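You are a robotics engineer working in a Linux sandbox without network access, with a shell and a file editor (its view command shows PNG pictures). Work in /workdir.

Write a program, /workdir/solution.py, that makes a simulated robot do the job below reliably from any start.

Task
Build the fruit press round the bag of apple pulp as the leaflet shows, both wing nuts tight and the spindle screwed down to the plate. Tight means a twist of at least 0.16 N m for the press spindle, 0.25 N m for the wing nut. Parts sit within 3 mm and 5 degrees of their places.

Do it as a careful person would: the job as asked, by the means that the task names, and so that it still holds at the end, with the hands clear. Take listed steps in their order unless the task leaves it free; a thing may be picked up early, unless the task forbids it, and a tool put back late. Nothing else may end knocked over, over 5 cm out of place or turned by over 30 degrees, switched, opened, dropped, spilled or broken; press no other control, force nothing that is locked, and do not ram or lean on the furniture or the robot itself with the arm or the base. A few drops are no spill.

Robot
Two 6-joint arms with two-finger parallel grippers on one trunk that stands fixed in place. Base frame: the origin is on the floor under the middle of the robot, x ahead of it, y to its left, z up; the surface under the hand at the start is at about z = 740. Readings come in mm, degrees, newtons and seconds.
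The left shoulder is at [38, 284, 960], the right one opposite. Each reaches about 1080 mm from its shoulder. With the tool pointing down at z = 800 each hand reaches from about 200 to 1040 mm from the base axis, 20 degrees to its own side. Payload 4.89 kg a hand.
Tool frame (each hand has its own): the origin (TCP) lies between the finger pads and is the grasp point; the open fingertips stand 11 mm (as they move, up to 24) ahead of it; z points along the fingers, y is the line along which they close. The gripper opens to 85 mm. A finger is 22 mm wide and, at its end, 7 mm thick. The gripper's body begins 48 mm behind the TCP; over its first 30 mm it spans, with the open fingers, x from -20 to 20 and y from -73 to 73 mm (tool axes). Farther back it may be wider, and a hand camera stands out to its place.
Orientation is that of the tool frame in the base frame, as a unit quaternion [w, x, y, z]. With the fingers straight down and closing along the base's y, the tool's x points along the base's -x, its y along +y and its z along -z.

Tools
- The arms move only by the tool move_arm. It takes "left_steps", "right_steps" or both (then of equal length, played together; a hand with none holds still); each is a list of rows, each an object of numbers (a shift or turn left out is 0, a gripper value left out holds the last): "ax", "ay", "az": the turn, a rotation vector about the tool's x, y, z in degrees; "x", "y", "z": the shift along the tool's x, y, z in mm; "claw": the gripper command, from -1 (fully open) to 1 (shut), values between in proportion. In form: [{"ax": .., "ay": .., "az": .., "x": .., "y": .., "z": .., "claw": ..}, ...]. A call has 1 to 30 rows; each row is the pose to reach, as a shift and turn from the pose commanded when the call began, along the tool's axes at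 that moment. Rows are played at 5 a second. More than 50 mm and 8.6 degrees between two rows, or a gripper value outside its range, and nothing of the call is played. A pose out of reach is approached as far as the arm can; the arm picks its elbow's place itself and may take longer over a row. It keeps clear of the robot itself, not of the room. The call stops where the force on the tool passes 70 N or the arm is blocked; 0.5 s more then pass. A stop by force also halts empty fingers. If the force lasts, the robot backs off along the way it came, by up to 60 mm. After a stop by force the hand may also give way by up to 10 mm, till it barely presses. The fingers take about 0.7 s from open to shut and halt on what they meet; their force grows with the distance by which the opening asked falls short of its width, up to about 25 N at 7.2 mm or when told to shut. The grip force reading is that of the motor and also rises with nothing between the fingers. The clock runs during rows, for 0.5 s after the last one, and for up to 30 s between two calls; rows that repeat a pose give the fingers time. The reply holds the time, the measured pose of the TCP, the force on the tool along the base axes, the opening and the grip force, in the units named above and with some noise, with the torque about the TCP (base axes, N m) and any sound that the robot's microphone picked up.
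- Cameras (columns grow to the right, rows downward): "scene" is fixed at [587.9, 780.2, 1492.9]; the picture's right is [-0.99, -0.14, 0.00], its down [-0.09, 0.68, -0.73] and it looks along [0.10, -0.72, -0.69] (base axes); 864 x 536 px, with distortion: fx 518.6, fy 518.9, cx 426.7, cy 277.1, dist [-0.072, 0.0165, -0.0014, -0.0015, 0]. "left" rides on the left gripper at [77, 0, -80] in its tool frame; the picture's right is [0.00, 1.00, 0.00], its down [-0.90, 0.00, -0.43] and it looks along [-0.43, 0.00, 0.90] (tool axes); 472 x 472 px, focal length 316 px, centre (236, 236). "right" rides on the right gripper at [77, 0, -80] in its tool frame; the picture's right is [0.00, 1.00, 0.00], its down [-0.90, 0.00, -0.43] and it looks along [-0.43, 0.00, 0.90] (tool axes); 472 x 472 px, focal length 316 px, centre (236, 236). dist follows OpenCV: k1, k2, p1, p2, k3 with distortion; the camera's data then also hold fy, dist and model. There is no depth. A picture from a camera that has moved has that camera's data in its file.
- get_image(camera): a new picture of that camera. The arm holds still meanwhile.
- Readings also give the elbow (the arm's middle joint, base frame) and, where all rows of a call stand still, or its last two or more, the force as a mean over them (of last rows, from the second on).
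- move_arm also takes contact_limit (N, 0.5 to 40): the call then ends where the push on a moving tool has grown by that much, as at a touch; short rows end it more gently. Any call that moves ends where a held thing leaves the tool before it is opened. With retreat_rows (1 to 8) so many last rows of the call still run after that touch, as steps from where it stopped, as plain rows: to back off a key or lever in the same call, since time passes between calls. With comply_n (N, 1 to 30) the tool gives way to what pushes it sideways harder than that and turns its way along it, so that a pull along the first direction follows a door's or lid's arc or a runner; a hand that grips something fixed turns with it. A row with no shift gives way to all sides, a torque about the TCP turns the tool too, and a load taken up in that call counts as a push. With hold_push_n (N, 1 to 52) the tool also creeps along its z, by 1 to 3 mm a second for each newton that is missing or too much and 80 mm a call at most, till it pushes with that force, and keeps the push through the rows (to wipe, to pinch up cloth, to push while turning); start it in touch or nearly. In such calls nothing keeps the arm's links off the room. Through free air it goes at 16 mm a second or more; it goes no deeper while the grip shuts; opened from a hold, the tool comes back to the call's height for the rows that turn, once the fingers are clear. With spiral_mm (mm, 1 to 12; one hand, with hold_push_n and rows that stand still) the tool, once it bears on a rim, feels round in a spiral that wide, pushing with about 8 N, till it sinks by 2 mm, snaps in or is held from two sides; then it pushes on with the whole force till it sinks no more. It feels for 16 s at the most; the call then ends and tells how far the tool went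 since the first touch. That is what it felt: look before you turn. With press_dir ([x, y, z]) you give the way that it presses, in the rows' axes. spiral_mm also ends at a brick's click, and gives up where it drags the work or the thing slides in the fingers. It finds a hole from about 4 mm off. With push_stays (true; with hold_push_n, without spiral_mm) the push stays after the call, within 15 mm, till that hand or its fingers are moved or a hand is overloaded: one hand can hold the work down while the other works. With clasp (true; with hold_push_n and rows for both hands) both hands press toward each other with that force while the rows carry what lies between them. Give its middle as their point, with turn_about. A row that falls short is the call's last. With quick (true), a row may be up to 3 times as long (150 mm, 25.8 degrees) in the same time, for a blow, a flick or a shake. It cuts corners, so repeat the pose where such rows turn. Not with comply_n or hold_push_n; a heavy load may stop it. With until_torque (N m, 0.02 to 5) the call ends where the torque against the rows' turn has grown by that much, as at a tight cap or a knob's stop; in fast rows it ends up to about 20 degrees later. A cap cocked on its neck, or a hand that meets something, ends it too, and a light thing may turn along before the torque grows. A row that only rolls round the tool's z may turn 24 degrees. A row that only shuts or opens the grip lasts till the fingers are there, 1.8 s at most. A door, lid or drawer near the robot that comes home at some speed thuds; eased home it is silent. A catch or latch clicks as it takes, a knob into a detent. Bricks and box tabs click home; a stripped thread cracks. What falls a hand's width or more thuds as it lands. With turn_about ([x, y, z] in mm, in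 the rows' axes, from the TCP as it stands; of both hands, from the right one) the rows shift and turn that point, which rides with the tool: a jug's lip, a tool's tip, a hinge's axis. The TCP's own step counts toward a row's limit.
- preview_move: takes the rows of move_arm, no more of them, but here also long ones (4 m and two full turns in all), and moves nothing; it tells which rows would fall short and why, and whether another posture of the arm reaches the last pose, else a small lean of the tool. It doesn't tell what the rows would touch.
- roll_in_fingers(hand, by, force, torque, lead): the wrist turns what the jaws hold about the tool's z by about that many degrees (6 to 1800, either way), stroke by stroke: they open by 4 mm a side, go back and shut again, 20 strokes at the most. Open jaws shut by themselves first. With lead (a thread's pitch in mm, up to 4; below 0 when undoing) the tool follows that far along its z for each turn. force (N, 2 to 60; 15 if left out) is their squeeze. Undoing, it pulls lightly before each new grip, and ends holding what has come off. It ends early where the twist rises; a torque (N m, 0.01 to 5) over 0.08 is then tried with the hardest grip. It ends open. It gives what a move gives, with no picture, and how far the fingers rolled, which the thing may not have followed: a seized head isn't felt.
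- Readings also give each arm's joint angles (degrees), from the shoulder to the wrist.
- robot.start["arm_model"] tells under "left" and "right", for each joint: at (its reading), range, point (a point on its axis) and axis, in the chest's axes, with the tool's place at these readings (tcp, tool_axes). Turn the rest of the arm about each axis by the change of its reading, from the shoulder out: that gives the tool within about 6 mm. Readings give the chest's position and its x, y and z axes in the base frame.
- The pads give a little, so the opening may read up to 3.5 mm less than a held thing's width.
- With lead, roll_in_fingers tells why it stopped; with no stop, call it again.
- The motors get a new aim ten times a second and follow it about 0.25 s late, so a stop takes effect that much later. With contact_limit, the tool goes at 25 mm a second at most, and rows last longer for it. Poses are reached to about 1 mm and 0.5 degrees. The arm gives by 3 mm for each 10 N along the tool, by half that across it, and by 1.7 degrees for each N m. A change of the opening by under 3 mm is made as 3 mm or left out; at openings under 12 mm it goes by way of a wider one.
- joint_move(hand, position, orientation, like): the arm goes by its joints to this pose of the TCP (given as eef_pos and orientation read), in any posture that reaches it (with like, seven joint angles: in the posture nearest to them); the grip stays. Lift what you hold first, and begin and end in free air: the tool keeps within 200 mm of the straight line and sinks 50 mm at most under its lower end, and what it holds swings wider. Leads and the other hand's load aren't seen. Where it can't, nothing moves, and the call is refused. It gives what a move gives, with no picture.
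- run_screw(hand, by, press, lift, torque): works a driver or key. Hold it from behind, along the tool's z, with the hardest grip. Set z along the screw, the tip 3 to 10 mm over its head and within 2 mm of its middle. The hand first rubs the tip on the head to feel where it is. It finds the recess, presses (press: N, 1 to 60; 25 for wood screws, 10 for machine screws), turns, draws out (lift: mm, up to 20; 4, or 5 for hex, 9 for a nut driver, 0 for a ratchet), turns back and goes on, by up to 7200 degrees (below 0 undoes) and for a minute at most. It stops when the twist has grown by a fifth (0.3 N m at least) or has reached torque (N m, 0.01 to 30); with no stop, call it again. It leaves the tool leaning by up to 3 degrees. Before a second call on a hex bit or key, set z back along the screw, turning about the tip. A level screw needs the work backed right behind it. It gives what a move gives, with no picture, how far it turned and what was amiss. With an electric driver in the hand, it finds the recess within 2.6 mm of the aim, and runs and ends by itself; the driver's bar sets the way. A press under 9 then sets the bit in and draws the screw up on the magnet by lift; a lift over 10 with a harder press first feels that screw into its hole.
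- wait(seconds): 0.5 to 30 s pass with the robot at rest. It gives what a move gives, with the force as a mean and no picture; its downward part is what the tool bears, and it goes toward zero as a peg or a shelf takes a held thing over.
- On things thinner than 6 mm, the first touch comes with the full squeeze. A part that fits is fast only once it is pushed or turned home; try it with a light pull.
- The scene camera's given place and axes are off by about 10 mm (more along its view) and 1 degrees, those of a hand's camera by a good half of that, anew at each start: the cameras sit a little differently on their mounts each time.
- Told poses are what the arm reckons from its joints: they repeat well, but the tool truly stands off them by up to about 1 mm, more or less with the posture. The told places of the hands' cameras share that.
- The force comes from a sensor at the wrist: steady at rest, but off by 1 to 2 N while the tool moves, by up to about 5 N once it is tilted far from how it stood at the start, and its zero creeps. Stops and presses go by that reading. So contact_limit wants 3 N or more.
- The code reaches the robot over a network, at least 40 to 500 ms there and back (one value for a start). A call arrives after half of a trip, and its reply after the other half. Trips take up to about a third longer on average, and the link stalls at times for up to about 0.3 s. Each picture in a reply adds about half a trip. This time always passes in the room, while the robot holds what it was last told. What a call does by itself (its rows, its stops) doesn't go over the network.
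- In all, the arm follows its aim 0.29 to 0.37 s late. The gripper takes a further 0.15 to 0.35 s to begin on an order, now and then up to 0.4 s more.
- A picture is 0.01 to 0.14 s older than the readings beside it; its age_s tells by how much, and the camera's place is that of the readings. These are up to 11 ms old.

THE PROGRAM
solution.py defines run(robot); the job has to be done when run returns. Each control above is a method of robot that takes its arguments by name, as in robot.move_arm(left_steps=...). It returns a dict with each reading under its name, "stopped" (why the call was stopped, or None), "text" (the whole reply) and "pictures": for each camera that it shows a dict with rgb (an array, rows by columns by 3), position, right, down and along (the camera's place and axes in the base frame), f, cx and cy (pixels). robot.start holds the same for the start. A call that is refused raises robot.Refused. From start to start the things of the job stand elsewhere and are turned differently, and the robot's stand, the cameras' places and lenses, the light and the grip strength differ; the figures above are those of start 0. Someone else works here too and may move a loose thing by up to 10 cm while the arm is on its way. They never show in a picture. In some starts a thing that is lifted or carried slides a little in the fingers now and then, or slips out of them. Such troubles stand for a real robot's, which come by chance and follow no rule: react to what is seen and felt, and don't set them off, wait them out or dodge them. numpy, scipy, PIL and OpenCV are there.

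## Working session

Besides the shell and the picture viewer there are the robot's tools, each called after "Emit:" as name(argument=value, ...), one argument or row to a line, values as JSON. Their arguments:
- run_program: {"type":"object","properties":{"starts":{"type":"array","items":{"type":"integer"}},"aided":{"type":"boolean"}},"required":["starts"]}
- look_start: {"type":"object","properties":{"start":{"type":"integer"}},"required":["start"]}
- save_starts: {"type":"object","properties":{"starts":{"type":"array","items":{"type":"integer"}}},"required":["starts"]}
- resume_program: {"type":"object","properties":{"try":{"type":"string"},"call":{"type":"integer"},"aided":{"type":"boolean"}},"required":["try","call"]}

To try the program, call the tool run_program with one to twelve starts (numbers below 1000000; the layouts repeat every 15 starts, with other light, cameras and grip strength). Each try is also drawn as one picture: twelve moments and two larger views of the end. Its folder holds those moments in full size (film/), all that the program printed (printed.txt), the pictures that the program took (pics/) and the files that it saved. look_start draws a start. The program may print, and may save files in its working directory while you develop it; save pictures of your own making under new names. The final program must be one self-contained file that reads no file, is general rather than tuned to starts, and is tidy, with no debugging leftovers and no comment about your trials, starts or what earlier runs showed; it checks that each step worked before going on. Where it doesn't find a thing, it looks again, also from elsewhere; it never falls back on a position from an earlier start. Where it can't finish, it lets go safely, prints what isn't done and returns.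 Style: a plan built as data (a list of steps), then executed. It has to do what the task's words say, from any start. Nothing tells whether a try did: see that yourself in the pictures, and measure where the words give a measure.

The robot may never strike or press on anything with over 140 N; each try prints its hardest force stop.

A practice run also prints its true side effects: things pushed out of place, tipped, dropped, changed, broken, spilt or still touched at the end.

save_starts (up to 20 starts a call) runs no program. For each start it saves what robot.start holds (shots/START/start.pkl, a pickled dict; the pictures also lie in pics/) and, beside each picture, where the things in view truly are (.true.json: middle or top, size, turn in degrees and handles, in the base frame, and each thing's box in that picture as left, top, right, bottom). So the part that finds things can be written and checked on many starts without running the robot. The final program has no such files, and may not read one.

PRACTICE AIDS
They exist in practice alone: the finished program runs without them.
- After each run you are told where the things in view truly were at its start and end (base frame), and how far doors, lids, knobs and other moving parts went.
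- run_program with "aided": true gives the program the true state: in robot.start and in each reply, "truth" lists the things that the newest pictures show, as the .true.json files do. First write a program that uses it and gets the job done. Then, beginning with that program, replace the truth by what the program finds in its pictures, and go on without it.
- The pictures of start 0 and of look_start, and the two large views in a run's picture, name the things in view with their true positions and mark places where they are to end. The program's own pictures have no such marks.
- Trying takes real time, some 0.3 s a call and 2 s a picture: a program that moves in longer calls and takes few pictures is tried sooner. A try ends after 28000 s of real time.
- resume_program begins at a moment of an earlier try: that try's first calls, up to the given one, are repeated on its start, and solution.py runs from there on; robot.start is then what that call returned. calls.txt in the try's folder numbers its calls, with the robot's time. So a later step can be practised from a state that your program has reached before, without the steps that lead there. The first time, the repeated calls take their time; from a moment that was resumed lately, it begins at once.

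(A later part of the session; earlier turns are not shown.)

```bash
cd /workdir; cat dev/p7_job.py
```

```text
# ---------------------------------------------------------------- the job

KINDS = ("pan", "hoop", "plate", "bag", "beam", "spindle", "stave", "nut")
NEAR_REACHES = (7, 5, 3, 2, 1.5)


def refit(pictures, group, others, frame, freedom, wanted, spread=4.0):
    """Where a group of parts really is: the change of its pose, and the share of its edges found there.

    Where that share is less than wanted, the fit starts anew from places all round.
    """
    model = model_of(group, others, frame)
    free = np.flatnonzero(np.array(freedom[:3]) > 1)
    starts = [np.zeros(6)] + [np.eye(6)[k] * size for k in free for size in (spread, -spread)]
    best, best_share = frame, 0.0
    for start in starts:
        pose, share = fit_edges(pictures, model, nudge(frame, start), freedom, NEAR_REACHES)
        if share > best_share + 0.04:
            best, best_share = pose, share
        if best_share >= wanted:
            break
    return best @ inverse(frame), best_share


def middle_of(part):
    """A level frame in the middle of a part."""
    return shift(*carry(part.pose, skin_of(part.kind, 5)).mean(0))


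class Builder:
    """Carries out the steps, and keeps track of what is where."""

    def __init__(self, robot):
        self.arms = {hand: Arm(robot, hand) for hand in HANDS}
        self.scene = Scene()
        self.origin = None

    # ------------------------------------------------------------ getting about

    def travel(self, arm, goal, opening=None):
        points = arm.points(max(arm.opening, opening or 0))
        arm.move(route(self.scene.room(arm.part), arm.hand, arm.aim, goal, points, 35 if arm.part else 45), opening)

    def park(self, arm):
        if gap(arm.pose, parking(arm.hand))[0] > 20:
            self.travel(arm, parking(arm.hand))

    def use(self, hand):
        """This hand's arm, once the other one is out of its way."""
        for other in self.arms.values():
            if other.hand != hand:
                self.park(other)
        return self.arms[hand]

    # ------------------------------------------------------------ looking

    def pictures_from_above(self, hand, number):
        arm, shots = self.use(hand), []
        for pose in survey_poses(hand, number):
            self.travel(arm, pose)
            if arm.opening < 84:
                arm.grip(85)
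            shots.append(arm.snap())
        if arm.mount is None:
            mount, share = find_mount(shots)
            DEV.log("mount", hand, share)  #dev
            if share < 0.3:
                raise Trouble(f"the {hand} camera does not show its fingers where they should be")
            arm.mount = mount
            arm.tint = table_tint([arm.develop(shot) for shot in shots])
        return [arm.develop(shot) for shot in shots]

    def survey(self):
        """Find every part on the table; look from elsewhere while one is missing."""
        scene, pictures = self.scene, []
        for number in range(3):
            for hand in sorted(HANDS, key=lambda hand: -gap(self.arms[hand].pose, parking(hand))[0]):
                pictures += self.pictures_from_above(hand, number)
            survey, loose, missing = Survey(pictures), [], []
            pans = survey.find("pan", 1, []) if not scene.seated else [scene.pan]
            if not pans:
                continue
            scene.pan, scene.table = pans[0], survey.table
            for kind in KINDS[1:]:
                count = sum(seat.kind == kind and seat not in scene.seated for seat in SEATS)
                found = survey.find(kind, count, scene.press + loose) if count else []
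                loose += found
                missing += [kind] * (count - len(found))
            scene.loose = loose
            scene.clutter = survey.clutter(scene.parts)
            DEV.survey(self, missing)  #dev
            if not missing:
                return
        if scene.pan is None:
            raise Trouble("the pan is not to be seen")

    def look_at(self, arm, part):
        """Measure a loose part from near by."""
        picture = arm.picture()
        change, share = refit([picture], [part], self.scene.parts, middle_of(part), (4, 4, 0.7, 0.3, 0.3, 6), 0.6)
        DEV.look("part", self, arm, picture, [part], change, share)  #dev
        if share < 0.4:
            raise Trouble(f"the {part.kind} is not where it was")
        part.pose = change @ part.pose

    def look_at_press(self, arm, picture):
        scene = self.scene
        group = [part for part in scene.press if part.kind in ("pan", "stave", "hoop", "beam")]
        change, share = refit([picture], group, scene.parts, scene.pan.pose @ shift(z=100), (3, 3, 0.7, 0.1, 0.1, 2), 0.45)
        DEV.look("press", self, arm, picture, group, change, share)  #dev
        if share < 0.25:
            raise Trouble("the press is not where it was")
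        moved = change @ scene.pan.pose
        scene.move_press(stand(*moved[:3, 3], yaw_of(moved)))

    def look_in_hand(self, arm, picture):
        """Measure how the part sits in the fingers."""
        part = arm.part
        tool = picture.pose @ inverse(arm.mount)
        part.pose = tool @ arm.held
        change, share = refit([picture], [part], (), tool @ shift(z=12), (2, 0.3, 1.5, 0.7, 3, 1.5), 0.55)
        DEV.look("hand", self, arm, picture, [part], change, share)  #dev
        if share > 0.3:
            part.pose = change @ part.pose
            arm.held = inverse(tool) @ part.pose

    # ------------------------------------------------------------ taking and putting

    def close_on(self, arm, tool, grasp):
        """Slide the open fingers in and shut them; they must meet nothing on the way, and then the right width."""
        back = arm.aim
        arm.place(tool @ shift(z=-38) if gap(back, tool)[0] > 40 else back)
        if arm.line(tool, 5, contact_limit=5) or gap(arm.pose, tool)[0] < 2.5:
            arm.grip(0)
            DEV.log("   gripped", arm.opening, "of", grasp.width, "at", (inverse(tool) @ arm.pose)[:3, 3], "F", arm.force)  #dev
            if abs(arm.opening - grasp.width) < 4.5:
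                return
            arm.grip(grasp.opening)
        arm.line(back)
        raise Trouble("the fingers did not get their hold")

    def take(self, arm, part, grasp):
        tool = levelled(part) @ grasp.pose
        self.travel(arm, backed_off(tool), grasp.opening)
        for _ in range(3):
            self.look_at(arm, part)
            planned, tool = tool, levelled(part) @ grasp.pose
            if joints_for(arm.hand, tool) is None or joints_for(arm.hand, backed_off(tool)) is None:
                raise Trouble(f"the {part.kind} has moved out of reach")
            if gap(planned, tool)[0] < 3 and gap(planned, tool)[1] < 4:
                break
            arm.move([backed_off(tool)])
        self.close_on(arm, tool, grasp)
        self.origin = levelled(part)
        slip = (inverse(arm.pose) @ tool)[:3, 3]
        arm.part, arm.width, arm.held = part, grasp.width, shift(slip[0], 0, slip[2]) @ inverse(tool) @ part.pose
        if not arm.line(drawn_out(self.scene.room(part), Part(part.kind, self.origin), arm.aim), 8):
            raise Trouble(f"the {part.kind} does not come free")

    def let_go(self, arm, grasp):
        arm.part = None
        arm.grip(grasp.opening)
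        arm.line(backed_off(arm.aim, True), 10)

    def tool_for(self, arm, goal, grasp, exact):
        """The tool pose that brings the held part to the goal; unless exact, at any turn about its upright axis."""
        spin = 0 if exact else yaw_of(grasp.pose @ arm.held)
        return goal @ turn(Z * spin) @ inverse(arm.held)

    def lower(self, arm, tool, feel):
        """Go down till the part bears on something; tells how far short of the pose that was."""
        arm.line(shift(z=-4) @ tool, 4, contact_limit=4)
        DEV.log("   lowered", arm.pose[:3, 3] - tool[:3, 3], bool(arm.stopped))  #dev
        if feel and arm.pose[2, 3] - tool[2, 3] > 2.5:
            arm.send([{}] * 3, arm.aim, hold_push_n=8, spiral_mm=4, press_dir=(-arm.aim[2, :3]).tolist())
            DEV.log("   felt", arm.pose[:3, 3] - tool[:3, 3], "F", arm.force)  #dev
        if arm.pose[2, 3] - arm.aim[2, 3] > 0.7:
            arm.line(shift(z=arm.pose[2, 3] - arm.aim[2, 3]) @ arm.aim)
        return arm.pose[2, 3] - tool[2, 3]

    def set_down(self, arm, goal, grasp):
        """Put the held part on the table."""
        part = arm.part
        over = max(SET_DOWN, HANDLING[part.kind].lift)
        self.travel(arm, shift(z=over) @ self.tool_for(arm, goal, grasp, False))
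        self.look_in_hand(arm, arm.picture())
        tool = self.tool_for(arm, goal, grasp, False)
        arm.place(shift(z=over) @ tool)
        short = self.lower(arm, tool, part.kind == "spindle")
        if short > 6:
            raise Trouble(f"something is in the way of the {part.kind}")
        self.let_go(arm, grasp)
        offset = inverse(goal) @ part.pose
        part.pose = goal @ stand(*offset[:2, 3], 0, yaw_of(offset))

    def caught(self, arm, hanging):
        """Whether a thread holds the part against a light pull."""
        here = arm.aim
        arm.play([shift(z=1) @ here] + [shift(z=2 if here[2, 2] < -0.8 else 1.4) @ here] * 3)
        pull = hanging - arm.force[2]
        DEV.log("   pull", pull)  #dev
        arm.play([here])
        return pull > 1.5

    def insert(self, arm, leg):
        """Put the held part into its seat; tells whether it went in."""
        scene, kind, handling = self.scene, leg.part.kind, HANDLING[leg.part.kind]
        place = inverse(scene.pan.pose) @ leg.goal
        exact = len(handling.twins) <= 4

        def tool():
            return self.tool_for(arm, scene.pan.pose @ place, leg.grasp, exact)

        self.travel(arm, shift(z=handling.over) @ tool())
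        for _ in range(3):
            for height in (handling.over, handling.entry):
                if height == handling.entry and not arm.line(shift(z=height) @ tool(), 5, contact_limit=4):
                    break
                picture = arm.picture()
                self.look_in_hand(arm, picture)
                self.look_at_press(arm, picture)
                if joints_for(arm.hand, shift(z=height) @ tool()) is None:
                    raise Trouble(f"the seat of the {kind} is out of reach")
                arm.place(shift(z=height) @ tool())
            else:
                arm.rest()
                hanging = arm.force[2]
                if self.lower(arm, tool(), kind not in ("bag", "plate", *THREADS)) < 2.5:
                    if kind == "nut":
                        arm.line(shift(z=-1) @ arm.aim)
                        arm.roll(72, step=12)
                        arm.line(shift(z=0.8) @ arm.aim)
                    if kind not in THREADS or self.caught(arm, hanging):
                        return True
            arm.line(shift(z=handling.over - arm.aim[2, 3] + tool()[2, 3]) @ arm.aim, 6)
            arm.place(shift(z=handling.over) @ tool())
        return False

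    def carry_out(self, leg):
        DEV.log("LEG", leg.part.kind, leg.hand, "tilt", round(180 - lean_of(leg.part.pose @ leg.grasp.pose)), "w", leg.grasp.width, leg.part.pose[:3, 3], "->", leg.seat.name if leg.seat else leg.goal[:3, 3])  #dev
        scene, arm, part = self.scene, self.use(leg.hand), leg.part
        self.take(arm, part, leg.grasp)
        try:
            if leg.seat is None:
                return self.set_down(arm, leg.goal, leg.grasp)
            if not self.insert(arm, leg):
                raise Trouble(f"the {part.kind} does not go into its seat")
        except Trouble:
            if arm.part:
                self.set_down(arm, self.origin, leg.grasp)
            raise
        seat = scene.pan.pose @ leg.seat.pose
        self.let_go(arm, leg.grasp)
        part.pose = seat @ turn(Z * yaw_of(inverse(seat) @ (part.pose if part.kind in THREADS else seat)))
        scene.loose.remove(part)
        scene.seated[leg.seat] = part
        picture = arm.picture()
        change, share = refit([picture], [part], scene.parts, middle_of(part), (2, 2, 1, 1, 1, 3), 0.5)  #dev
        DEV.look("seated", self, arm, picture, [part], change, share)  #dev

    # ------------------------------------------------------------ the steps

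    def bring_pan(self):
        """Pull the pan to where the hands reach all of the press, and clear what it would meet or shut in."""
        scene = self.scene
        for _ in range(4):
            goal = handy_place(scene)
            for _ in range(len(scene.loose)):
                leg = leg_out_of_the_way(scene, goal)
                if leg is None:
                    break
                self.carry_out(leg)
            if goal is scene.pan.pose:
                return
            hand, grasp = way_to_pull(scene, goal)
            arm = self.use(hand)
            DEV.log("PULL", hand, scene.pan.pose[:3, 3], yaw_of(scene.pan.pose), "->", goal[:3, 3], yaw_of(goal))  #dev
            self.travel(arm, backed_off(scene.pan.pose @ grasp.pose), grasp.opening)
            self.look_at_press(arm, arm.picture())
            self.close_on(arm, scene.pan.pose @ grasp.pose, grasp)
            held = inverse(arm.pose) @ scene.pan.pose
            goal[2, 3] = scene.pan.pose[2, 3]
            arm.play([pose @ grasp.pose for pose in between(scene.pan.pose, goal, 4, 1.5)] + [goal @ grasp.pose])
            moved = arm.pose @ held
            DEV.log("   pulled", arm.force, arm.twist, arm.opening)  #dev
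            scene.move_press(stand(*moved[:2, 3], goal[2, 3], yaw_of(moved)))
            self.let_go(arm, grasp)
            self.look_at_press(arm, arm.picture())
        raise Trouble("the pan does not come within reach")

    def fit(self, seat):
        for _ in range(4):
            if seat in self.scene.seated:
                return
            self.carry_out(next_leg(self.scene, seat))
        raise Trouble(f"the {seat.kind} does not get to its seat")

    def screw(self, seat):
        """Turn a nut or the spindle down its thread, half a turn at a time, till it is tight."""
        scene, part, thread = self.scene, self.scene.seated[seat], THREADS[seat.kind]
        grasp = next(grasp for grasp in HANDLING[part.kind].grasps if grasp.cost == 0)
        lowest = (scene.pan.pose @ seat.pose @ grasp.pose)[2, 3] - thread.travel
        top = backed_off(part.pose @ grasp.pose, True)
        hand = min(HANDS, key=lambda hand: (solve_arm(hand, top)[1] > MAX_STRETCH - 3, norm(self.arms[hand].pose[:3, 3] - top[:3, 3])))
        arm = self.use(hand)

        def start_of_stroke(tool):
            rolled = solve_arm(hand, tool)[0][5] * ROLL_SENSE[hand]
            return tool @ turn(Z * (wrap(rolled + 50, 180) - 50 - rolled))

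        top = start_of_stroke(top)
        if gap(arm.aim, top)[0] < 10:
            arm.grip(thread.opening)
            arm.roll(solve_arm(hand, top)[0][5] * ROLL_SENSE[hand] - arm.rolled + 1e-3)
            arm.move([top])
        else:
            self.travel(arm, top, thread.opening)
        self.look_at_press(arm, arm.picture())
        tool = start_of_stroke(part.pose @ grasp.pose)
        arm.place(backed_off(tool, True))
        idle_twist, idle_force = arm.steady_twist(), arm.force
        self.close_on(arm, tool, Grasp(grasp.pose, grasp.width, thread.opening, 0, True))
        for _ in range(int(2 * thread.travel / thread.pitch) + 6):
            begin, angle = arm.aim, 90 - arm.rolled
            left = begin[2, 3] - lowest
            free = arm.roll(angle, min(thread.pitch * angle / 360, left), 20 if left > 1.2 * thread.pitch else 7, until_torque=0.1)
            DEV.log("   stroke", round(angle), "free", free, arm.pose[:3, 3], "F", arm.force - idle_force, "M", arm.twist - idle_twist, "w", arm.opening, "roll", arm.rolled)  #dev
            if not free and self.tighten(arm, thread.twist, idle_twist):
                part.pose = shift(z=lowest - arm.pose[2, 3]) @ arm.pose @ inverse(grasp.pose)
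                arm.grip(thread.opening)
                arm.line(backed_off(arm.aim, True), 10)
                return
            centre = begin[:3, 3] + 0.07 * (arm.force - idle_force) * [1, 1, 0]
            centre[2] = max(begin[2, 3] - thread.pitch * (arm.rolled - 90 + angle) / 360, lowest)
            tool = shift(*centre) @ pointing(yaw_of(arm.aim) + 180)
            part.pose = tool @ inverse(grasp.pose)
            arm.grip(thread.opening)
            if thread.rise:
                arm.line(shift(z=thread.rise) @ tool)
            arm.roll(-180 if arm.rolled > 25 else 1e-3)
            arm.line(shift(*centre) @ pointing(yaw_of(arm.aim) + 180), 6)
            arm.grip(0)
            if abs(arm.opening - grasp.width) > 4.5:
                raise Trouble(f"the fingers have lost the {part.kind}")
        raise Trouble(f"the {part.kind} does not get tight")

    def tighten(self, arm, wanted, idle_twist):
        """Turn on in small steps while the twist grows; tells whether it has reached what is wanted."""
        slack = 0
        while arm.rolled < MAX_ROLL - 10 and slack < 4:
            arm.roll(4, step=2)
            twist = arm.steady_twist(2) - idle_twist
            DEV.log("   tighten", arm.rolled, "M", twist, "w", arm.opening, "F", arm.force)  #dev
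            if twist > wanted and arm.steady_twist() - idle_twist > 0.9 * wanted:
                return True
            slack = slack + 1 if twist < 0.1 else 0
        return False

    def recover(self):
        """Get the hands free and look at the table anew."""
        for arm in self.arms.values():
            if arm.opening < 60:
                arm.part = None
                arm.grip(arm.opening + 14)
        self.scene.loose = []
        self.survey()

    def finish(self):
        for arm in self.arms.values():
            self.park(arm)


@dataclass
class Step:
    name: str
    action: object
    arguments: tuple = ()


PLAN = [Step("find the parts", Builder.survey), Step("bring the pan within reach", Builder.bring_pan)]
for _seat in SEATS:
    PLAN.append(Step(f"put {_seat.name}", Builder.fit, (_seat,)))
    if _seat.kind in THREADS:
        PLAN.append(Step(f"tighten {_seat.name}", Builder.screw, (_seat,)))
TRIES = 4


def run(robot):
    builder = Builder(robot)
    plan = list(PLAN)
    plan = DEV.begin(robot, builder, plan)  #dev
    troubles = 0
    while plan and troubles < TRIES:
        try:
            if troubles:
                builder.recover()
            DEV.step(builder, plan)  #dev
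            plan[0].action(builder, *plan[0].arguments)
            plan, troubles = plan[1:], 0
        except (Trouble, robot.Refused) as trouble:
            print(f"Trouble at '{plan[0].name}': {trouble}")
            DEV.trouble(trouble)  #dev
            troubles += 1
    builder.finish()
    print("Not done: " + "; ".join(step.name for step in plan) if plan else "The press is built.")
```

```bash
cd /workdir; cat dev/p6_arm.py; cat dev/devhook.py
```

```text
# ---------------------------------------------------------------- the arms

class Arm:
    """One arm with its gripper and camera, commanded by poses in the base frame."""

    def __init__(self, robot, hand):
        self.robot, self.hand = robot, hand
        self.mount = self.tint = None
        self.part = self.held = self.width = None
        self.read(robot.start)
        self.aim = self.pose

    def read(self, reply):
        w, *xyz = reply[f"{self.hand}_orientation"]
        self.pose = shift(*reply[f"{self.hand}_eef_pos"])
        self.pose[:3, :3] = Rotation.from_quat([*xyz, w]).as_matrix()
        self.force = np.array(reply.get(f"{self.hand}_mean force", reply[f"{self.hand}_force"]), float)
        self.twist = reply[f"{self.hand}_wrist_torque"][2]
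        self.opening = reply[f"{self.hand}_opening"]
        self.stopped = reply.get("stopped")
        DEV.reply(self, reply)  #dev

    def send(self, rows, end, **options):
        """Play rows that end at this pose; tells whether they ran to their end."""
        self.read(self.robot.move_arm(**{f"{self.hand}_steps": rows}, **options))
        self.aim = self.pose if self.stopped or "hold_push_n" in options else end
        if self.part:
            self.part.pose = self.pose @ self.held
            if self.opening < self.width - 5.5:
                kind, self.part = self.part.kind, None
                raise Trouble(f"the {kind} has left the fingers")
        return not self.stopped

    def play(self, poses, opening=None, **options):
        while poses:
            count = sum(1 for _ in itertools.takewhile(lambda pose: gap(self.aim, pose)[1] < 170, poses[:30]))
            changes = [inverse(self.aim) @ pose for pose in poses[:count]]
            rows = [dict(zip(("x", "y", "z", "ax", "ay", "az"), np.r_[change[:3, 3], rotvec(change)].round(3).tolist())) for change in changes]
            if opening is not None:
                rows[0]["claw"] = claw(opening)
            if not self.send(rows, poses[count - 1], **options):
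                return False
            poses = poses[count:]
        return True

    def line(self, goal, step=15, **options):
        return self.play(between(self.aim, goal, step, 5) + [goal], **options)

    def move(self, poses, opening=None):
        """Go through free air."""
        distance, angle = gap(self.aim, self.pose)
        if distance > 1.5 or angle > 1:
            self.aim = self.pose
        arrived = self.play(between(self.aim, poses[0], 25) + poses[1:] + poses[-1:], opening)
        distance, angle = gap(self.pose, poses[-1])
        if not arrived or distance > 8 or angle > 4:
            raise Trouble(f"the {self.hand} arm did not get where it was sent")

    def place(self, goal):
        """Go the short way through free air to a pose, and correct what the joints say is left."""
        self.move(between(self.aim, goal, 12, 4))
        for _ in range(2):
            distance, angle = gap(self.pose, goal)
            if distance > 1.1 or angle > 0.6:
                self.aim = self.pose
                self.play([goal, goal])

    def grip(self, opening):
        self.send([{"claw": claw(opening)}], self.aim)

    def roll(self, angle, sink=0.0, step=20.0, **options):
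        """Turn about the fingers' axis, clockwise as seen from the wrist, and follow along it."""
        shares = np.linspace(0, 1, min(int(np.ceil(abs(angle) / step)), 30) + 1)[1:].tolist()
        rows = [{"az": angle * share, "z": sink * share} for share in shares]
        return self.send(rows, self.aim @ shift(z=sink) @ turn(Z * angle), **options)

    def rest(self):
        self.read(self.robot.wait(seconds=0.5))

    def steady_twist(self, count=4):
        """The twist about the vertical, as a mean of several readings."""
        readings = []
        for _ in range(count):
            self.rest()
            readings.append(self.twist)
        return float(np.mean(readings))

    @property
    def rolled(self):
        """How far the wrist stands clockwise of its middle."""
        return float(solve_arm(self.hand, self.aim)[0][5] * ROLL_SENSE[self.hand])

    def points(self, opening=None):
        opening = self.opening if opening is None else opening
        return tool_points(opening, self.part.kind, self.held) if self.part else tool_points(opening)

    def snap(self):
        shot = self.robot.get_image(camera=self.hand)["pictures"][self.hand]
        shot = DEV.snap(self)  #dev:replace
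        return shot

    def develop(self, shot):
        """A picture with the camera's true pose, the fingers masked out."""
        told = shift(*shot["position"])
        told[:3, :3] = Rotation.from_matrix(np.stack([shot["right"], shot["down"], shot["along"]], 1)).as_matrix()
        picture = Picture(shot["rgb"], told @ inverse(CAMERA_MOUNT) @ self.mount, shot["f"], (shot["cx"], shot["cy"]), self.tint)
        mask_gripper(picture, self.mount, self.opening)
        return picture

    def picture(self):
        return self.develop(self.snap())


def claw(opening):
    return float(np.clip(1 - 2 * opening / 85, -1, 1))


def mirrored(hand, pose):
    return MIRROR[hand] @ pose @ MIRROR[hand]


def parking(hand):
    return mirrored(hand, shift(520, 560, 1080) @ pointing())


def survey_poses(hand, number):
    """Tool poses from which one hand sees its half of the table; each round has others."""
    poses = []
    aside, spin, height = [(0, 0, 1060), (-100, -50, 1045), (-50, -110, 1050)][number]
    for radius, yaw, tilt, sides in ((0, 0, 5, (690, 470, 250, 30)), (790, 75, 0, (60, 260, 480, 700)), (885, 150, 12, (700, 480, 260, 60))):
        for y in np.clip(np.add(sides, aside), 0, None):
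            x = ARM_FOOT[0] + np.sqrt(radius ** 2 - (y - ARM_FOOT[1]) ** 2) if radius else 660 + aside / 2
            swing = np.degrees(np.arctan2(y - ARM_FOOT[1], x - ARM_FOOT[0])) if radius else 0
            poses.append(mirrored(hand, shift(x, y, height) @ turn(Z * swing) @ turn(-Y * tilt) @ pointing(yaw + spin)))
    return [pose for pose in poses if joints_for(hand, pose) is not None]


class DEV:
    import pickle, traceback, time, os, json
    file = None; n = 0; t = 0.0; truth = None; calls = 0; robot = None
    @classmethod
    def log(c, *a):
        c.file = c.file or open('log.txt', 'w')
        print(f'{c.t:6.0f}', *[np.round(x, 1).tolist() if isinstance(x, np.ndarray) else round(float(x), 2) if isinstance(x, (float, np.floating)) else x for x in a], file=c.file); c.file.flush()
    @classmethod
    def reply(c, arm, r):
        c.t = r['t']; c.calls += 1
        for l in r.get('text', '').split('\n'):
            if not l.startswith(('left_', 'right_', 't:', 'chest', 'left joints', 'right joints')) and 'force on the tool changed' not in l and 'torque grew' not in l and l.strip(): c.log('   TEXT', l[:170])
    @classmethod
    def snap(c, arm):
        r = arm.robot.get_image(camera=arm.hand); c.truth = r.get('truth'); c.n += 1; c.shot = r['pictures'][arm.hand]
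        return c.shot
    @classmethod
    def true_of(c, part):
        N = {'press pan': 'pan', 'stave': 'stave', 'muslin pulp bag': 'bag', 'steel hoop': 'hoop', 'pressing plate': 'plate', 'cross beam': 'beam', 'wing nut': 'nut', 'press spindle': 'spindle'}
        T = [t for t in c.truth or [] if N.get(t['name']) == part.kind]
        if not T: return ''
        m = carry(part.pose, {'pan': [0, -10.3, 94], 'stave': [0, 0, 46], 'bag': [0, 0, 33], 'hoop': [0, 0, 8], 'plate': [0, 0, 21.5], 'beam': [0, 0, 11], 'nut': [0, 0, 10], 'spindle': [0, 0, 48.5]}[part.kind])
        t = min(T, key=lambda t: norm(np.array(t['centre']) - m)); e = m - t['centre']
        y = '' if part.kind in ('hoop', 'plate') else f" y{wrap(yaw_of(part.pose) - t['yaw'], 180):.0f}"
        return f"ERR {np.round(e, 1).tolist()}{y} tilt {min(lean_of(part.pose), 180 - lean_of(part.pose)):.1f}/{t['tilt']}"
    @classmethod
    def look(c, tag, b, arm, picture, group, change, share):
        p = group[0]; m = middle_of(p)[:3, 3]; d = carry(change, m) - m; a = rotvec(change)
        if tag == 'hand': R = arm.pose[:3, :3]; d = d @ R; a = a @ R
        c.log(f'   #{c.n} {tag} {p.kind} share {share:.2f} d', d, 'a', a, c.true_of(Part(p.kind, change @ p.pose)))
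        c.os.makedirs('looks', exist_ok=True)
        c.pickle.dump(dict(png=cv2.imencode('.png', np.uint8(picture.rgb))[1], pose=picture.pose, focal=picture.focal, centre=picture.centre, tint=picture.tint, mount=arm.mount, opening=arm.opening,
                           group=[b.scene.parts.index(g) for g in group], parts=[(q.kind, q.pose) for q in b.scene.parts], change=change, share=share, truth=c.truth, hand=arm.hand), open(f'looks/{c.n:03d}_{tag}.pkl', 'wb'))
    @classmethod
    def survey(c, b, missing):
        c.log('SURVEY missing', missing, 'cpu', c.time.process_time(), *[f'{p.kind[:3]}({m[0]:.0f},{m[1]:.0f},{m[2]:.0f})' for p in b.scene.parts if p not in b.scene.seated.values() for m in [middle_of(p)[:3, 3]]])
    @classmethod
    def step(c, b, plan):
        c.log('STEP', plan[0].name, 'call', c.calls + c.n - 2, 'cpu', round(c.time.process_time()))
        c.os.makedirs('state', exist_ok=True); s = b.scene
        c.pickle.dump(dict(name=plan[0].name, pan=s.pan and s.pan.pose, seated={SEATS.index(k): p.pose for k, p in s.seated.items()}, loose=[(p.kind, p.pose) for p in s.loose], clutter=s.clutter.astype(np.float16), table=s.table,
                           arms={h: (a.mount, a.tint, a.aim) for h, a in b.arms.items()}), open(f'state/{c.calls + c.n - 2:04d}.pkl', 'wb'))
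    @classmethod
    def trouble(c, e):
        c.log('TROUBLE', e, '|', ' < '.join(f.name for f in c.traceback.extract_tb(e.__traceback__)[:0:-1]))
    @classmethod
    def begin(c, robot, b, plan):
        opt = c.json.load(open('/workdir/dev/options.json'))
        if robot.start['t'] > 0:
            d = c.pickle.load(open(opt['state'], 'rb')); s = b.scene
            s.pan = Part('pan', d['pan']); s.seated = {SEATS[k]: Part(SEATS[k].kind, p) for k, p in d['seated'].items()}; s.loose = [Part(*p) for p in d['loose']]
            s.clutter = d['clutter'].astype(np.float32); s.table = d['table']
            for h, a in b.arms.items(): a.mount, a.tint, a.aim = d['arms'][h]
            plan = plan[[p.name for p in plan].index(d['name']):]
            c.calls += int(opt['state'][-8:-4])
        if opt.get('stop'): plan = plan[:[p.name for p in plan].index(opt['stop'])]
        return plan
```

```bash
cd /workdir; cat dev/p5_plan.py
```

```text
# ---------------------------------------------------------------- grasps

@dataclass(eq=False)
class Grasp:
    pose: np.ndarray    # the TCP in the part's frame
    width: float        # of the part between the pads
    opening: float      # of the fingers as they come and go
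    cost: float
    fits: bool          # exact enough to put the part into its seat


def grasp_family(bases, lowest, depth, width, opening, tilts, cost=0.0, fits=90):
    """Grasps down the z axis of each base that close along its y, the fingertips reaching down to `lowest`.

    They tilt about a point `depth` behind the tips; those tilted by no more than `fits` may seat the part.
    """
    grasps = []
    for base, yaw, tilt in itertools.product(bases, (0, 180), sorted({sign * tilt for tilt in tilts for sign in (1, -1)})):
        pivot = lowest + depth * np.cos(np.radians(tilt)) + 8 * np.sin(np.radians(abs(tilt)))
        pose = base @ shift(z=pivot) @ pointing(yaw, tilt) @ shift(z=depth - finger_tip(width))
        grasps.append(Grasp(pose, width, opening, cost + abs(abs(tilt) - tilts[0]) / 25, abs(tilt) <= fits))
    return grasps


def spins(step, span=360):
    return [turn(Z * angle) for angle in range(0, span, step)]


@dataclass
class Handling:
    grasps: list
    twins: list         # turns that leave the part fit for its seat
    over: float = 0     # height over the seat where it is clear of the press
    entry: float = 0    # height over the seat just before it begins to enter
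    lift: float = 10    # how far it has to rise to come free of where it rests


UPRIGHT, END_FOR_END = np.eye(4), shift(z=92) @ turn(X * 180)
STAVE_FACES = [spin @ shift(z=height) @ turn(X * 90) @ turn(Z * 90) for height in (46, 70, 22) for spin in spins(180)]
HANDLING = {
    "pan": Handling(grasp_family([socket_pose(UPRIGHT, k) for k in range(8)], 3.5, 6, 16, 24, (0, 15)), [UPRIGHT], lift=0),
    "bag": Handling(grasp_family([UPRIGHT], 33, 15, 57, 76, (0, 12, 24, 36)), spins(180), 35, 20, 20),
    "stave": Handling(grasp_family([UPRIGHT, END_FOR_END], 70.5, 8, 10, 24, (0, 15, 30, 45), fits=30)
                      + grasp_family(STAVE_FACES, -3, 5, 30, 44, (45, 30, 38, 52, 60, 68), 1, fits=0),
                      spins(180) + [END_FOR_END @ spin for spin in spins(180)], 96, 21),
    "hoop": Handling(grasp_family([spin @ shift(y=53.5) for spin in spins(20)], 4.4, 6, 20, 40, (0, 12, 24, 36)), spins(15), 28, 19),
    "plate": Handling(grasp_family(spins(20, 180), 22.4, 10, 30, 44, (0, 12, 24, 36)), spins(15), 42, 34),
    "beam": Handling(grasp_family([UPRIGHT], 4.3, 8, 36, 52, (0, 12, 24, 36)), spins(180), 36, 29),
    "nut": Handling(grasp_family([UPRIGHT], 3.2, 5, 16.5, 36, (0, 12, 24, 36, 48), fits=0)
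                    + grasp_family([turn(Z * 20), turn(Z * -20)], 3.2, 5, 16.5, 36, (12, 24, 36, 48), 1, fits=-1)
                    + grasp_family([turn(Z * 90)], 8, 6, 39, 54, (0, 12, 24, 36, 48), 0.5, fits=-1), spins(15), 16, 6),
    "spindle": Handling(grasp_family([UPRIGHT], 78.3, 10, 20, 40, (0, 12, 24))
                        + grasp_family([turn(Z * angle) for angle in range(60, 121, 10)], 41.5, 16, 12, 28, (60, 66), 1.5), spins(10), 14, 7, 45),
}
SET_DOWN = 20.0


@dataclass
class Thread:
    pitch: float
    travel: float       # from where it catches to where it is tight
    twist: float        # what to tighten it to
    opening: float      # of the fingers as they go back for a new stroke
    rise: float         # of the hand meanwhile


THREADS = {"nut": Thread(1.25, 7.5, 0.42, 52, 0), "spindle": Thread(5, 25.5, 0.34, 85, 13)}
ROLL_SENSE = {"left": 1, "right": -1}


@dataclass(eq=False)
class Seat:
    """A part's place in the pan's frame."""
    name: str
    kind: str
    pose: np.ndarray


SEATS = ([Seat("the bag in the pan", "bag", shift(z=PAN_FLOOR))]
         + [Seat(f"stave {k + 1} in its socket", "stave", socket_pose(UPRIGHT, k)) for k in range(8)]
         + [Seat("the hoop on the staves", "hoop", shift(z=129)), Seat("the plate on the bag", "plate", shift(z=116)),
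            Seat("the beam on the posts", "beam", shift(z=165))]
         + [Seat(f"wing nut {k + 1} on its post", "nut", shift(side * POST, 0, STUD_TOP - 1)) for k, side in enumerate((-1, 1))]
         + [Seat("the spindle in the beam", "spindle", shift(z=185))])


# ---------------------------------------------------------------- room and routes

@functools.lru_cache(maxsize=None)
def gripper_points(opening):
    return np.vstack([solid.skin(5) for solid in finger_solids(opening)] + [solid.skin(8) for solid in HAND_SOLIDS])


def tool_points(opening, kind=None, held=None):
    """Points on the gripper, and on the part that it holds, in the tool frame."""
    points = gripper_points(round(opening))
    return points if kind is None else np.vstack([points, carry(held, skin_of(kind, 5))])


class Room:
    """The space over the table that is free."""

    def __init__(self, heights):
        self.heights = heights
        self.close = TABLE + 1.5 + cv2.dilate(heights, disc(2))
        self.ample = TABLE + 14 + cv2.dilate(heights, np.ones((27, 27)))
        coarse = cv2.dilate(heights, np.ones((5, 5)))[::5, ::5]
        self.tops = np.c_[CORNER + 5 * CELL * np.argwhere(coarse > 0), TABLE + coarse[coarse > 0]]

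    def admits(self, hand, tool, points, ample=False):
        """Whether the tool with these points on it, and the wrist behind it, touch nothing."""
        points = carry(tool, points)
        if (points[:, 2] < (self.ample if ample else self.close)[cells_of(points)]).any():
            return False
        elbow, *wrist = arm_shape(hand, solve_arm(hand, tool)[0])[1]
        links = np.vstack([wrist, np.linspace(wrist[0], elbow, 5)[1:3]])
        offsets = links[:, None] - self.tops[self.tops[:, 2] > links[:, 2].min() - 80]
        return bool(links[:, 2].min() > TABLE + 80 and (norm(np.maximum(offsets, [-np.inf, -np.inf, 0])) > (80 if ample else 68)).all())

    def covers(self, part):
        """Whether something lies over the part."""
        points = carry(part.pose, skin_of(part.kind, 5))
        return bool((TABLE + self.heights[cells_of(points)] > points[:, 2].max() + 3).any())


def foot_of(hand):
    return carry(MIRROR[hand], ARM_FOOT)


def at_ease(hand, *poses):
    """Whether the arm reaches these poses with something to spare."""
    return all(joints_for(hand, pose, spare=5) is not None for pose in poses)


def climb(hand, pose, points, floor):
    """Poses up from here till the points clear the floor, drawn in toward the shoulder where the arm is too short."""
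    rise = max(floor - carry(pose, points)[:, 2].min(), 0)
    inward, count = unit((foot_of(hand) - pose[:3, 3]) * [1, 1, 0]), int(np.ceil(rise / 24))
    poses = [pose]
    for _ in range(count):
        pose = shift(z=rise / count) @ pose
        while solve_arm(hand, pose)[1] > MAX_STRETCH - 1.5:
            pose = shift(*inward * 1.5) @ pose
        poses.append(pose)
    return poses


def climb_is_free(room, hand, poses, points):
    return all(room.admits(hand, pose, points) for pose in poses if norm(pose[:2, 3] - poses[0][:2, 3]) > 1)


def sweep(hand, start, goal, step):
    """Poses on the way by the joints from one pose to another, without the first."""
    first, last = solve_arm(hand, start)[0], solve_arm(hand, goal)[0]
    distance, angle = gap(start, goal)
    count = int(max(distance / 6, angle, abs(last - first).max())) + 2
    fine = [start] + [arm_shape(hand, joints)[0] for joints in np.linspace(first, last, count)[1:-1]] + [goal]
    poses = [start]
    for pose, following in zip(fine[1:], fine[2:]):
        distance, angle = gap(poses[-1], following)
        if distance > step or angle > 8:
            poses.append(pose)
    return poses[1:] + [goal]


def route(room, hand, start, goal, points, step):
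    """A free way between two tool poses: up, across and down."""
    for floor in TABLE + np.array([120, 165, 210, 255, 305]):
        up, down = climb(hand, start, points, floor), climb(hand, goal, points, floor)
        across = sweep(hand, up[-1], down[-1], step)
        if (climb_is_free(room, hand, up, points) and climb_is_free(room, hand, down, points)
                and all(joints_for(hand, pose) is not None and room.admits(hand, pose, points, True) for pose in across)):
            return up[1:] + up[-1:] * (len(up) > 1) + across + down[::-1]
    raise Trouble("there is no free way for the arm")


# ---------------------------------------------------------------- planning what carries what

@dataclass
class Leg:
    """One hand takes a part and puts it somewhere: into a seat, or on the table if there is none."""
    part: Part
    hand: str
    grasp: Grasp
    goal: np.ndarray
    seat: Seat = None


@dataclass
class Scene:
    """What is known to be on the table."""
    pan: Part = None
    seated: dict = field(default_factory=dict)
    loose: list = field(default_factory=list)
    clutter: np.ndarray = field(default_factory=lambda: np.zeros(CELLS, np.float32))
    table: np.ndarray = None

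    @property
    def press(self):
        return [self.pan, *self.seated.values()] if self.pan else []

    @property
    def parts(self):
        return self.press + self.loose

    def room(self, *without):
        return Room(np.maximum(self.clutter, height_map([part for part in self.parts if part not in without])))

    def move_press(self, pose):
        change = pose @ inverse(self.pan.pose)
        for part in self.press:
            part.pose = change @ part.pose


def levelled(part):
    """The pose to take a part at: the fingers meet a stave that lies askew as if it lay flat."""
    pose = part.pose
    if part.kind != "stave" or abs(pose[2, 1]) < 0.8:
        return pose
    middle, along = carry(pose, 46 * Z) - 15 * abs(pose[2, 0]) * Z, pose[:3, 2]
    if abs(along[2]) < 0.05 and middle[2] < TABLE + 8:
        middle[2], along = TABLE + 5, unit(along * [1, 1, 0])
    across = unit(np.cross(Z, along)) * np.sign(pose[2, 1])
    level = shift(*middle)
    level[:3, :3] = np.stack([across, np.cross(along, across), along], 1)
    return level @ shift(z=-46)


def backed_off(tool, letting_go=False):
    """The pose from which the fingers slide in, or to which they slide out."""
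    return tool @ shift(z=-28 if letting_go and tool[2, 2] < -0.8 else -45)


def can_come_and_go(room, hand, tool, back, grasp):
    """Whether the open fingers can slide between these poses, and shut at the first."""
    return (room.admits(hand, tool, tool_points(grasp.width))
            and all(room.admits(hand, pose, tool_points(grasp.opening)) for pose in [tool] + between(tool, back, 16)))


def drawn_out(room, part, tool):
    """Where the tool takes a part first: straight up, or back along its fingers from under something."""
    return backed_off(tool) if room.covers(part) else shift(z=HANDLING[part.kind].lift) @ tool


def can_take(room, hand, part, grasp):
    tool = levelled(part) @ grasp.pose
    if tool[2, 2] > -0.35 or not at_ease(hand, tool, backed_off(tool)) or not can_come_and_go(room, hand, tool, backed_off(tool), grasp):
        return False
    free, points = drawn_out(room, part, tool), tool_points(grasp.width, part.kind, inverse(grasp.pose))
    return at_ease(hand, free) and climb_is_free(room, hand, climb(hand, free, points, TABLE + 120), points)


def reaches_goal(hand, goal, grasp, over):
    tool = goal @ grasp.pose
    return tool[2, 2] < -0.35 and at_ease(hand, shift(z=over) @ tool, tool, backed_off(tool, True))


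def can_put(room, hand, kind, goal, grasp, over):
    tool = goal @ grasp.pose
    if not reaches_goal(hand, goal, grasp, over) or not can_come_and_go(room, hand, tool, backed_off(tool, True), grasp):
        return False
    points = tool_points(grasp.width, kind, inverse(grasp.pose))
    return climb_is_free(room, hand, climb(hand, shift(z=over) @ tool, points, TABLE + 210), points)


def ways_to_take(room, part):
    grasps = sorted(HANDLING[part.kind].grasps, key=lambda grasp: grasp.cost)
    return [(hand, grasp) for grasp in grasps for hand in HANDS if can_take(room, hand, part, grasp)]


def way_to_seat(room, hand, grasp, seat, pan):
    """The best of the poses in which this grasp can put a part into the seat, or None."""
    handling = HANDLING[seat.kind]
    goals = [pan @ seat.pose @ twin for twin in handling.twins if grasp.fits]
    goals = [goal for goal in goals if reaches_goal(hand, goal, grasp, handling.over)]

    def awkwardness(goal):
        joints, stretch = solve_arm(hand, goal @ grasp.pose)
        wanted = -90 * ROLL_SENSE[hand] if seat.kind in THREADS and lean_of(grasp.pose) > 179 else 0
        return abs(joints[5] - wanted) + abs(joints[4] - 90) + 2 * max(stretch - 780, 0)

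    return next((goal for goal in sorted(goals, key=awkwardness) if can_put(room, hand, seat.kind, goal, grasp, handling.over)), None)


def free_spots(scene, room, part, keep_out):
    """Upright poses for a part on bare table, the handiest first."""
    radius = norm(skin_of(part.kind, 5)[:, :2]).max()
    bare = np.uint8((room.heights == 0) & (scene.table > 0) & ~keep_out)
    clearance = cv2.distanceTransform(np.pad(bare, 1), cv2.DIST_L2, 5)[1:-1, 1:-1] * CELL
    places = np.stack(np.meshgrid(np.arange(630, 930, 15.0), np.arange(-500, 620, 15.0)), -1).reshape(-1, 2)
    spare = clearance[cells_of(places)] - min(radius, 30)
    cost = norm(places - scene.pan.pose[:2, 3]) + 0.3 * norm(places - part.pose[:2, 3]) - 5 * np.minimum(spare, 65)
    for place in places[spare > 18][np.argsort(cost[spare > 18])][:400]:
        for yaw in range(0, 360, 30):
            pose = stand(*place, TABLE, yaw)
            if clearance[cells_of(carry(pose, skin_of(part.kind, 8)))].min() > 18:
                yield pose


def way_to_table(scene, room, part, takes, seat=None, keep_out=np.False_):
    """A leg that sets the part down where a hand can take it on to the seat, if one is given."""
    handling = HANDLING[part.kind]
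    plain = [(hand, grasp) for grasp in handling.grasps for hand in HANDS if grasp.fits and grasp.cost < 0.5]
    onward = [(hand, grasp) for hand, grasp in plain if seat is None or way_to_seat(room, hand, grasp, seat, scene.pan.pose) is not None]
    ends = [UPRIGHT, END_FOR_END] if part.kind == "stave" else [UPRIGHT]
    for count in (6, 40):
        for spot in free_spots(scene, room, part, keep_out) if takes and onward else ():
            if all(norm(foot_of(hand)[:2] - spot[:2, 3]) > 890 for hand in {hand for hand, _ in onward}):
                continue
            ways = ((hand, grasp, spot @ end) for hand, grasp in takes[:count] for end in ends if can_put(room, hand, part.kind, spot @ end, grasp, SET_DOWN))
            way = next(ways, None)
            if way and any(can_take(room, hand, Part(part.kind, spot), grasp) for hand, grasp in onward):
                return Leg(part, *way)
    return None


def next_leg(scene, seat):
    """The next leg on the cheapest way of a loose part into the seat."""
    options = []
    for part in (part for part in scene.loose if part.kind == seat.kind):
        room = scene.room(part)
        takes = ways_to_take(room, part)
        cost = 8 * room.covers(part) + norm(part.pose[:2, 3] - scene.pan.pose[:2, 3]) / 600
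        direct = ((hand, grasp, way_to_seat(room, hand, grasp, seat, scene.pan.pose)) for hand, grasp in takes)
        way = next((way for way in direct if way[2] is not None), None)
        options.append((cost + (way[1].cost if way else 4), part, room, takes, way))
    for _, part, room, takes, way in sorted(options, key=lambda option: option[0]):
        leg = Leg(part, *way, seat) if way else None if part.kind == "spindle" else way_to_table(scene, room, part, takes, seat)
        if leg:
            return leg
    raise Trouble(f"no {seat.kind} is to be had")


def pan_is_handy(scene, pan, seats, spindle_takes, spare):
    """Whether, with the pan at this pose, an upright hand gets over every seat and the spindle can be brought."""
    staves = [part.pose[:3, 3] for part in scene.loose if part.kind == "stave"] or [pan[:3, 3]]
    stave_hand = min(HANDS, key=lambda hand: norm(foot_of(hand) - np.mean(staves, 0)))
    for seat in seats:
        handling = HANDLING[seat.kind]
        over = shift(z=max(handling.over, 28)) @ pan @ seat.pose @ next(grasp.pose for grasp in handling.grasps if grasp.cost == 0)
        hands = {"stave": [stave_hand], "nut": HANDS, "spindle": HANDS}.get(seat.kind)
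        if hands and all(solve_arm(hand, over)[1] > MAX_STRETCH - spare for hand in hands):
            return False
        if seat.kind == "spindle" and spindle_takes and not any(
                solve_arm(hand, shift(z=handling.over) @ goal @ grasp.pose)[1] < MAX_STRETCH - spare and reaches_goal(hand, goal, grasp, handling.over)
                for hand, grasp in spindle_takes for goal in [pan @ seat.pose @ twin for twin in handling.twins[::2]]):
            return False
    return True


def swept_by_pan(start, goal):
    """The cells that the pan's feet may cross on a straight way, and those that its upper parts cross."""
    feet, whole = np.zeros((2, *CELLS), np.uint8)
    for pose in [start] + between(start, goal, 8, 4):
        row, column = cells_of(pose[:3, 3])
        cv2.circle(feet, (int(column), int(row)), int((PAN_RADIUS + 5) / CELL), 1, -1)
        whole[cells_of(carry(pose, skin_of("pan", 5)))] = 1
    return feet > 0, cv2.dilate(whole, disc(7)) > 0


def in_pans_way(scene, goal):
    """The loose parts that the pan would meet on its way to this pose."""
    feet, whole = swept_by_pan(scene.pan.pose, goal)
    skins = [(part, carry(part.pose, skin_of(part.kind, 5))) for part in scene.loose]
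    return [part for part, points in skins if (feet[cells_of(points)] | whole[cells_of(points)] & (points[:, 2] > TABLE + 35)).any()]


def handy_place(scene):
    """The nearest pose of the pan that is handy and that it can be pulled to."""
    start, seats = scene.pan.pose, [seat for seat in SEATS if seat not in scene.seated]
    spindles = [part for part in scene.loose if part.kind == "spindle"]
    takes = ways_to_take(Room(scene.clutter), spindles[0]) if spindles else []
    takes = [take for hand in HANDS for take in [take for take in takes if take[0] == hand][::-3][:6]]
    if pan_is_handy(scene, start, seats, takes, 6):
        return start
    moves = np.array(list(itertools.product(range(-240, 61, 10), range(-240, 241, 10), range(-60, 61, 10))))
    costs = norm(moves[:, :2]) + 1.3 * abs(moves[:, 2])
    inland = cv2.distanceTransform(scene.table, cv2.DIST_L2, 5) * CELL
    beside = ~swept_by_pan(start, start)[0]
    best, best_cost = None, np.inf
    for cost, (dx, dy, spin) in sorted(zip(costs, moves.tolist())):
        if cost >= best_cost:
            break
        goal = shift(dx, dy) @ start @ turn(Z * spin)
        if inland[cells_of(goal[:3, 3])] < PAN_RADIUS + 10 or not pan_is_handy(scene, goal, seats, takes, 10):
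            continue
        feet, whole = swept_by_pan(start, goal)
        if (scene.clutter[feet & beside] > 0).any() or (scene.clutter[whole & beside] > 35).any():
            continue
        blockers = in_pans_way(scene, goal)
        if cost + 50 * len(blockers) < best_cost and all(part.kind != "spindle" for part in blockers):
            best, best_cost = goal, cost + 50 * len(blockers)
    if best is None:
        raise Trouble("there is no place within reach for the pan")
    return best


def leg_out_of_the_way(scene, goal):
    """A leg that moves a part which the pan would meet, or which the press built at this pose would shut in; or None."""
    moving = goal is not scene.pan.pose
    blockers = in_pans_way(scene, goal) if moving else []
    for part in blockers + [part for part in scene.loose if part.kind != "spindle"]:
        last = max(k for k, seat in enumerate(SEATS) if seat.kind == part.kind)
        press = np.maximum(scene.clutter, height_map([Part("pan", goal)] + [Part(seat.kind, goal @ seat.pose) for seat in SEATS[:last]]))
        if part in blockers or not ways_to_take(Room(press), part):
            room = scene.room(part)
            later = Room(np.maximum(room.heights, press))
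            leg = way_to_table(scene, later, part, ways_to_take(room, part), None, np.logical_or(*swept_by_pan(scene.pan.pose, goal)))
            if leg:
                return leg
    if blockers:
        raise Trouble(f"a {blockers[0].kind} cannot be got out of the pan's way")
    return None


def way_to_pull(scene, goal):
    """A hand and a grasp on a socket that can pull the pan to this pose."""
    start, room, others = scene.pan.pose, scene.room(), scene.room(scene.pan)
    ahead = unit(goal[:3, 3] - start[:3, 3])
    ways = sorted(itertools.product(HANDS, HANDLING["pan"].grasps), key=lambda way: way[1].cost - (start[:3, :3] @ way[1].pose[:3, 3]) @ ahead / 50)
    for hand, grasp in ways:
        tool, tools = start @ grasp.pose, [pose @ grasp.pose for pose in between(start, goal, 12, 6)]
        if (at_ease(hand, tool, backed_off(tool), *tools) and can_come_and_go(room, hand, tool, backed_off(tool), grasp)
                and all(others.admits(hand, pose, tool_points(grasp.opening)) for pose in tools)):
            return hand, grasp
    raise Trouble("no hand can take hold of the pan")
```

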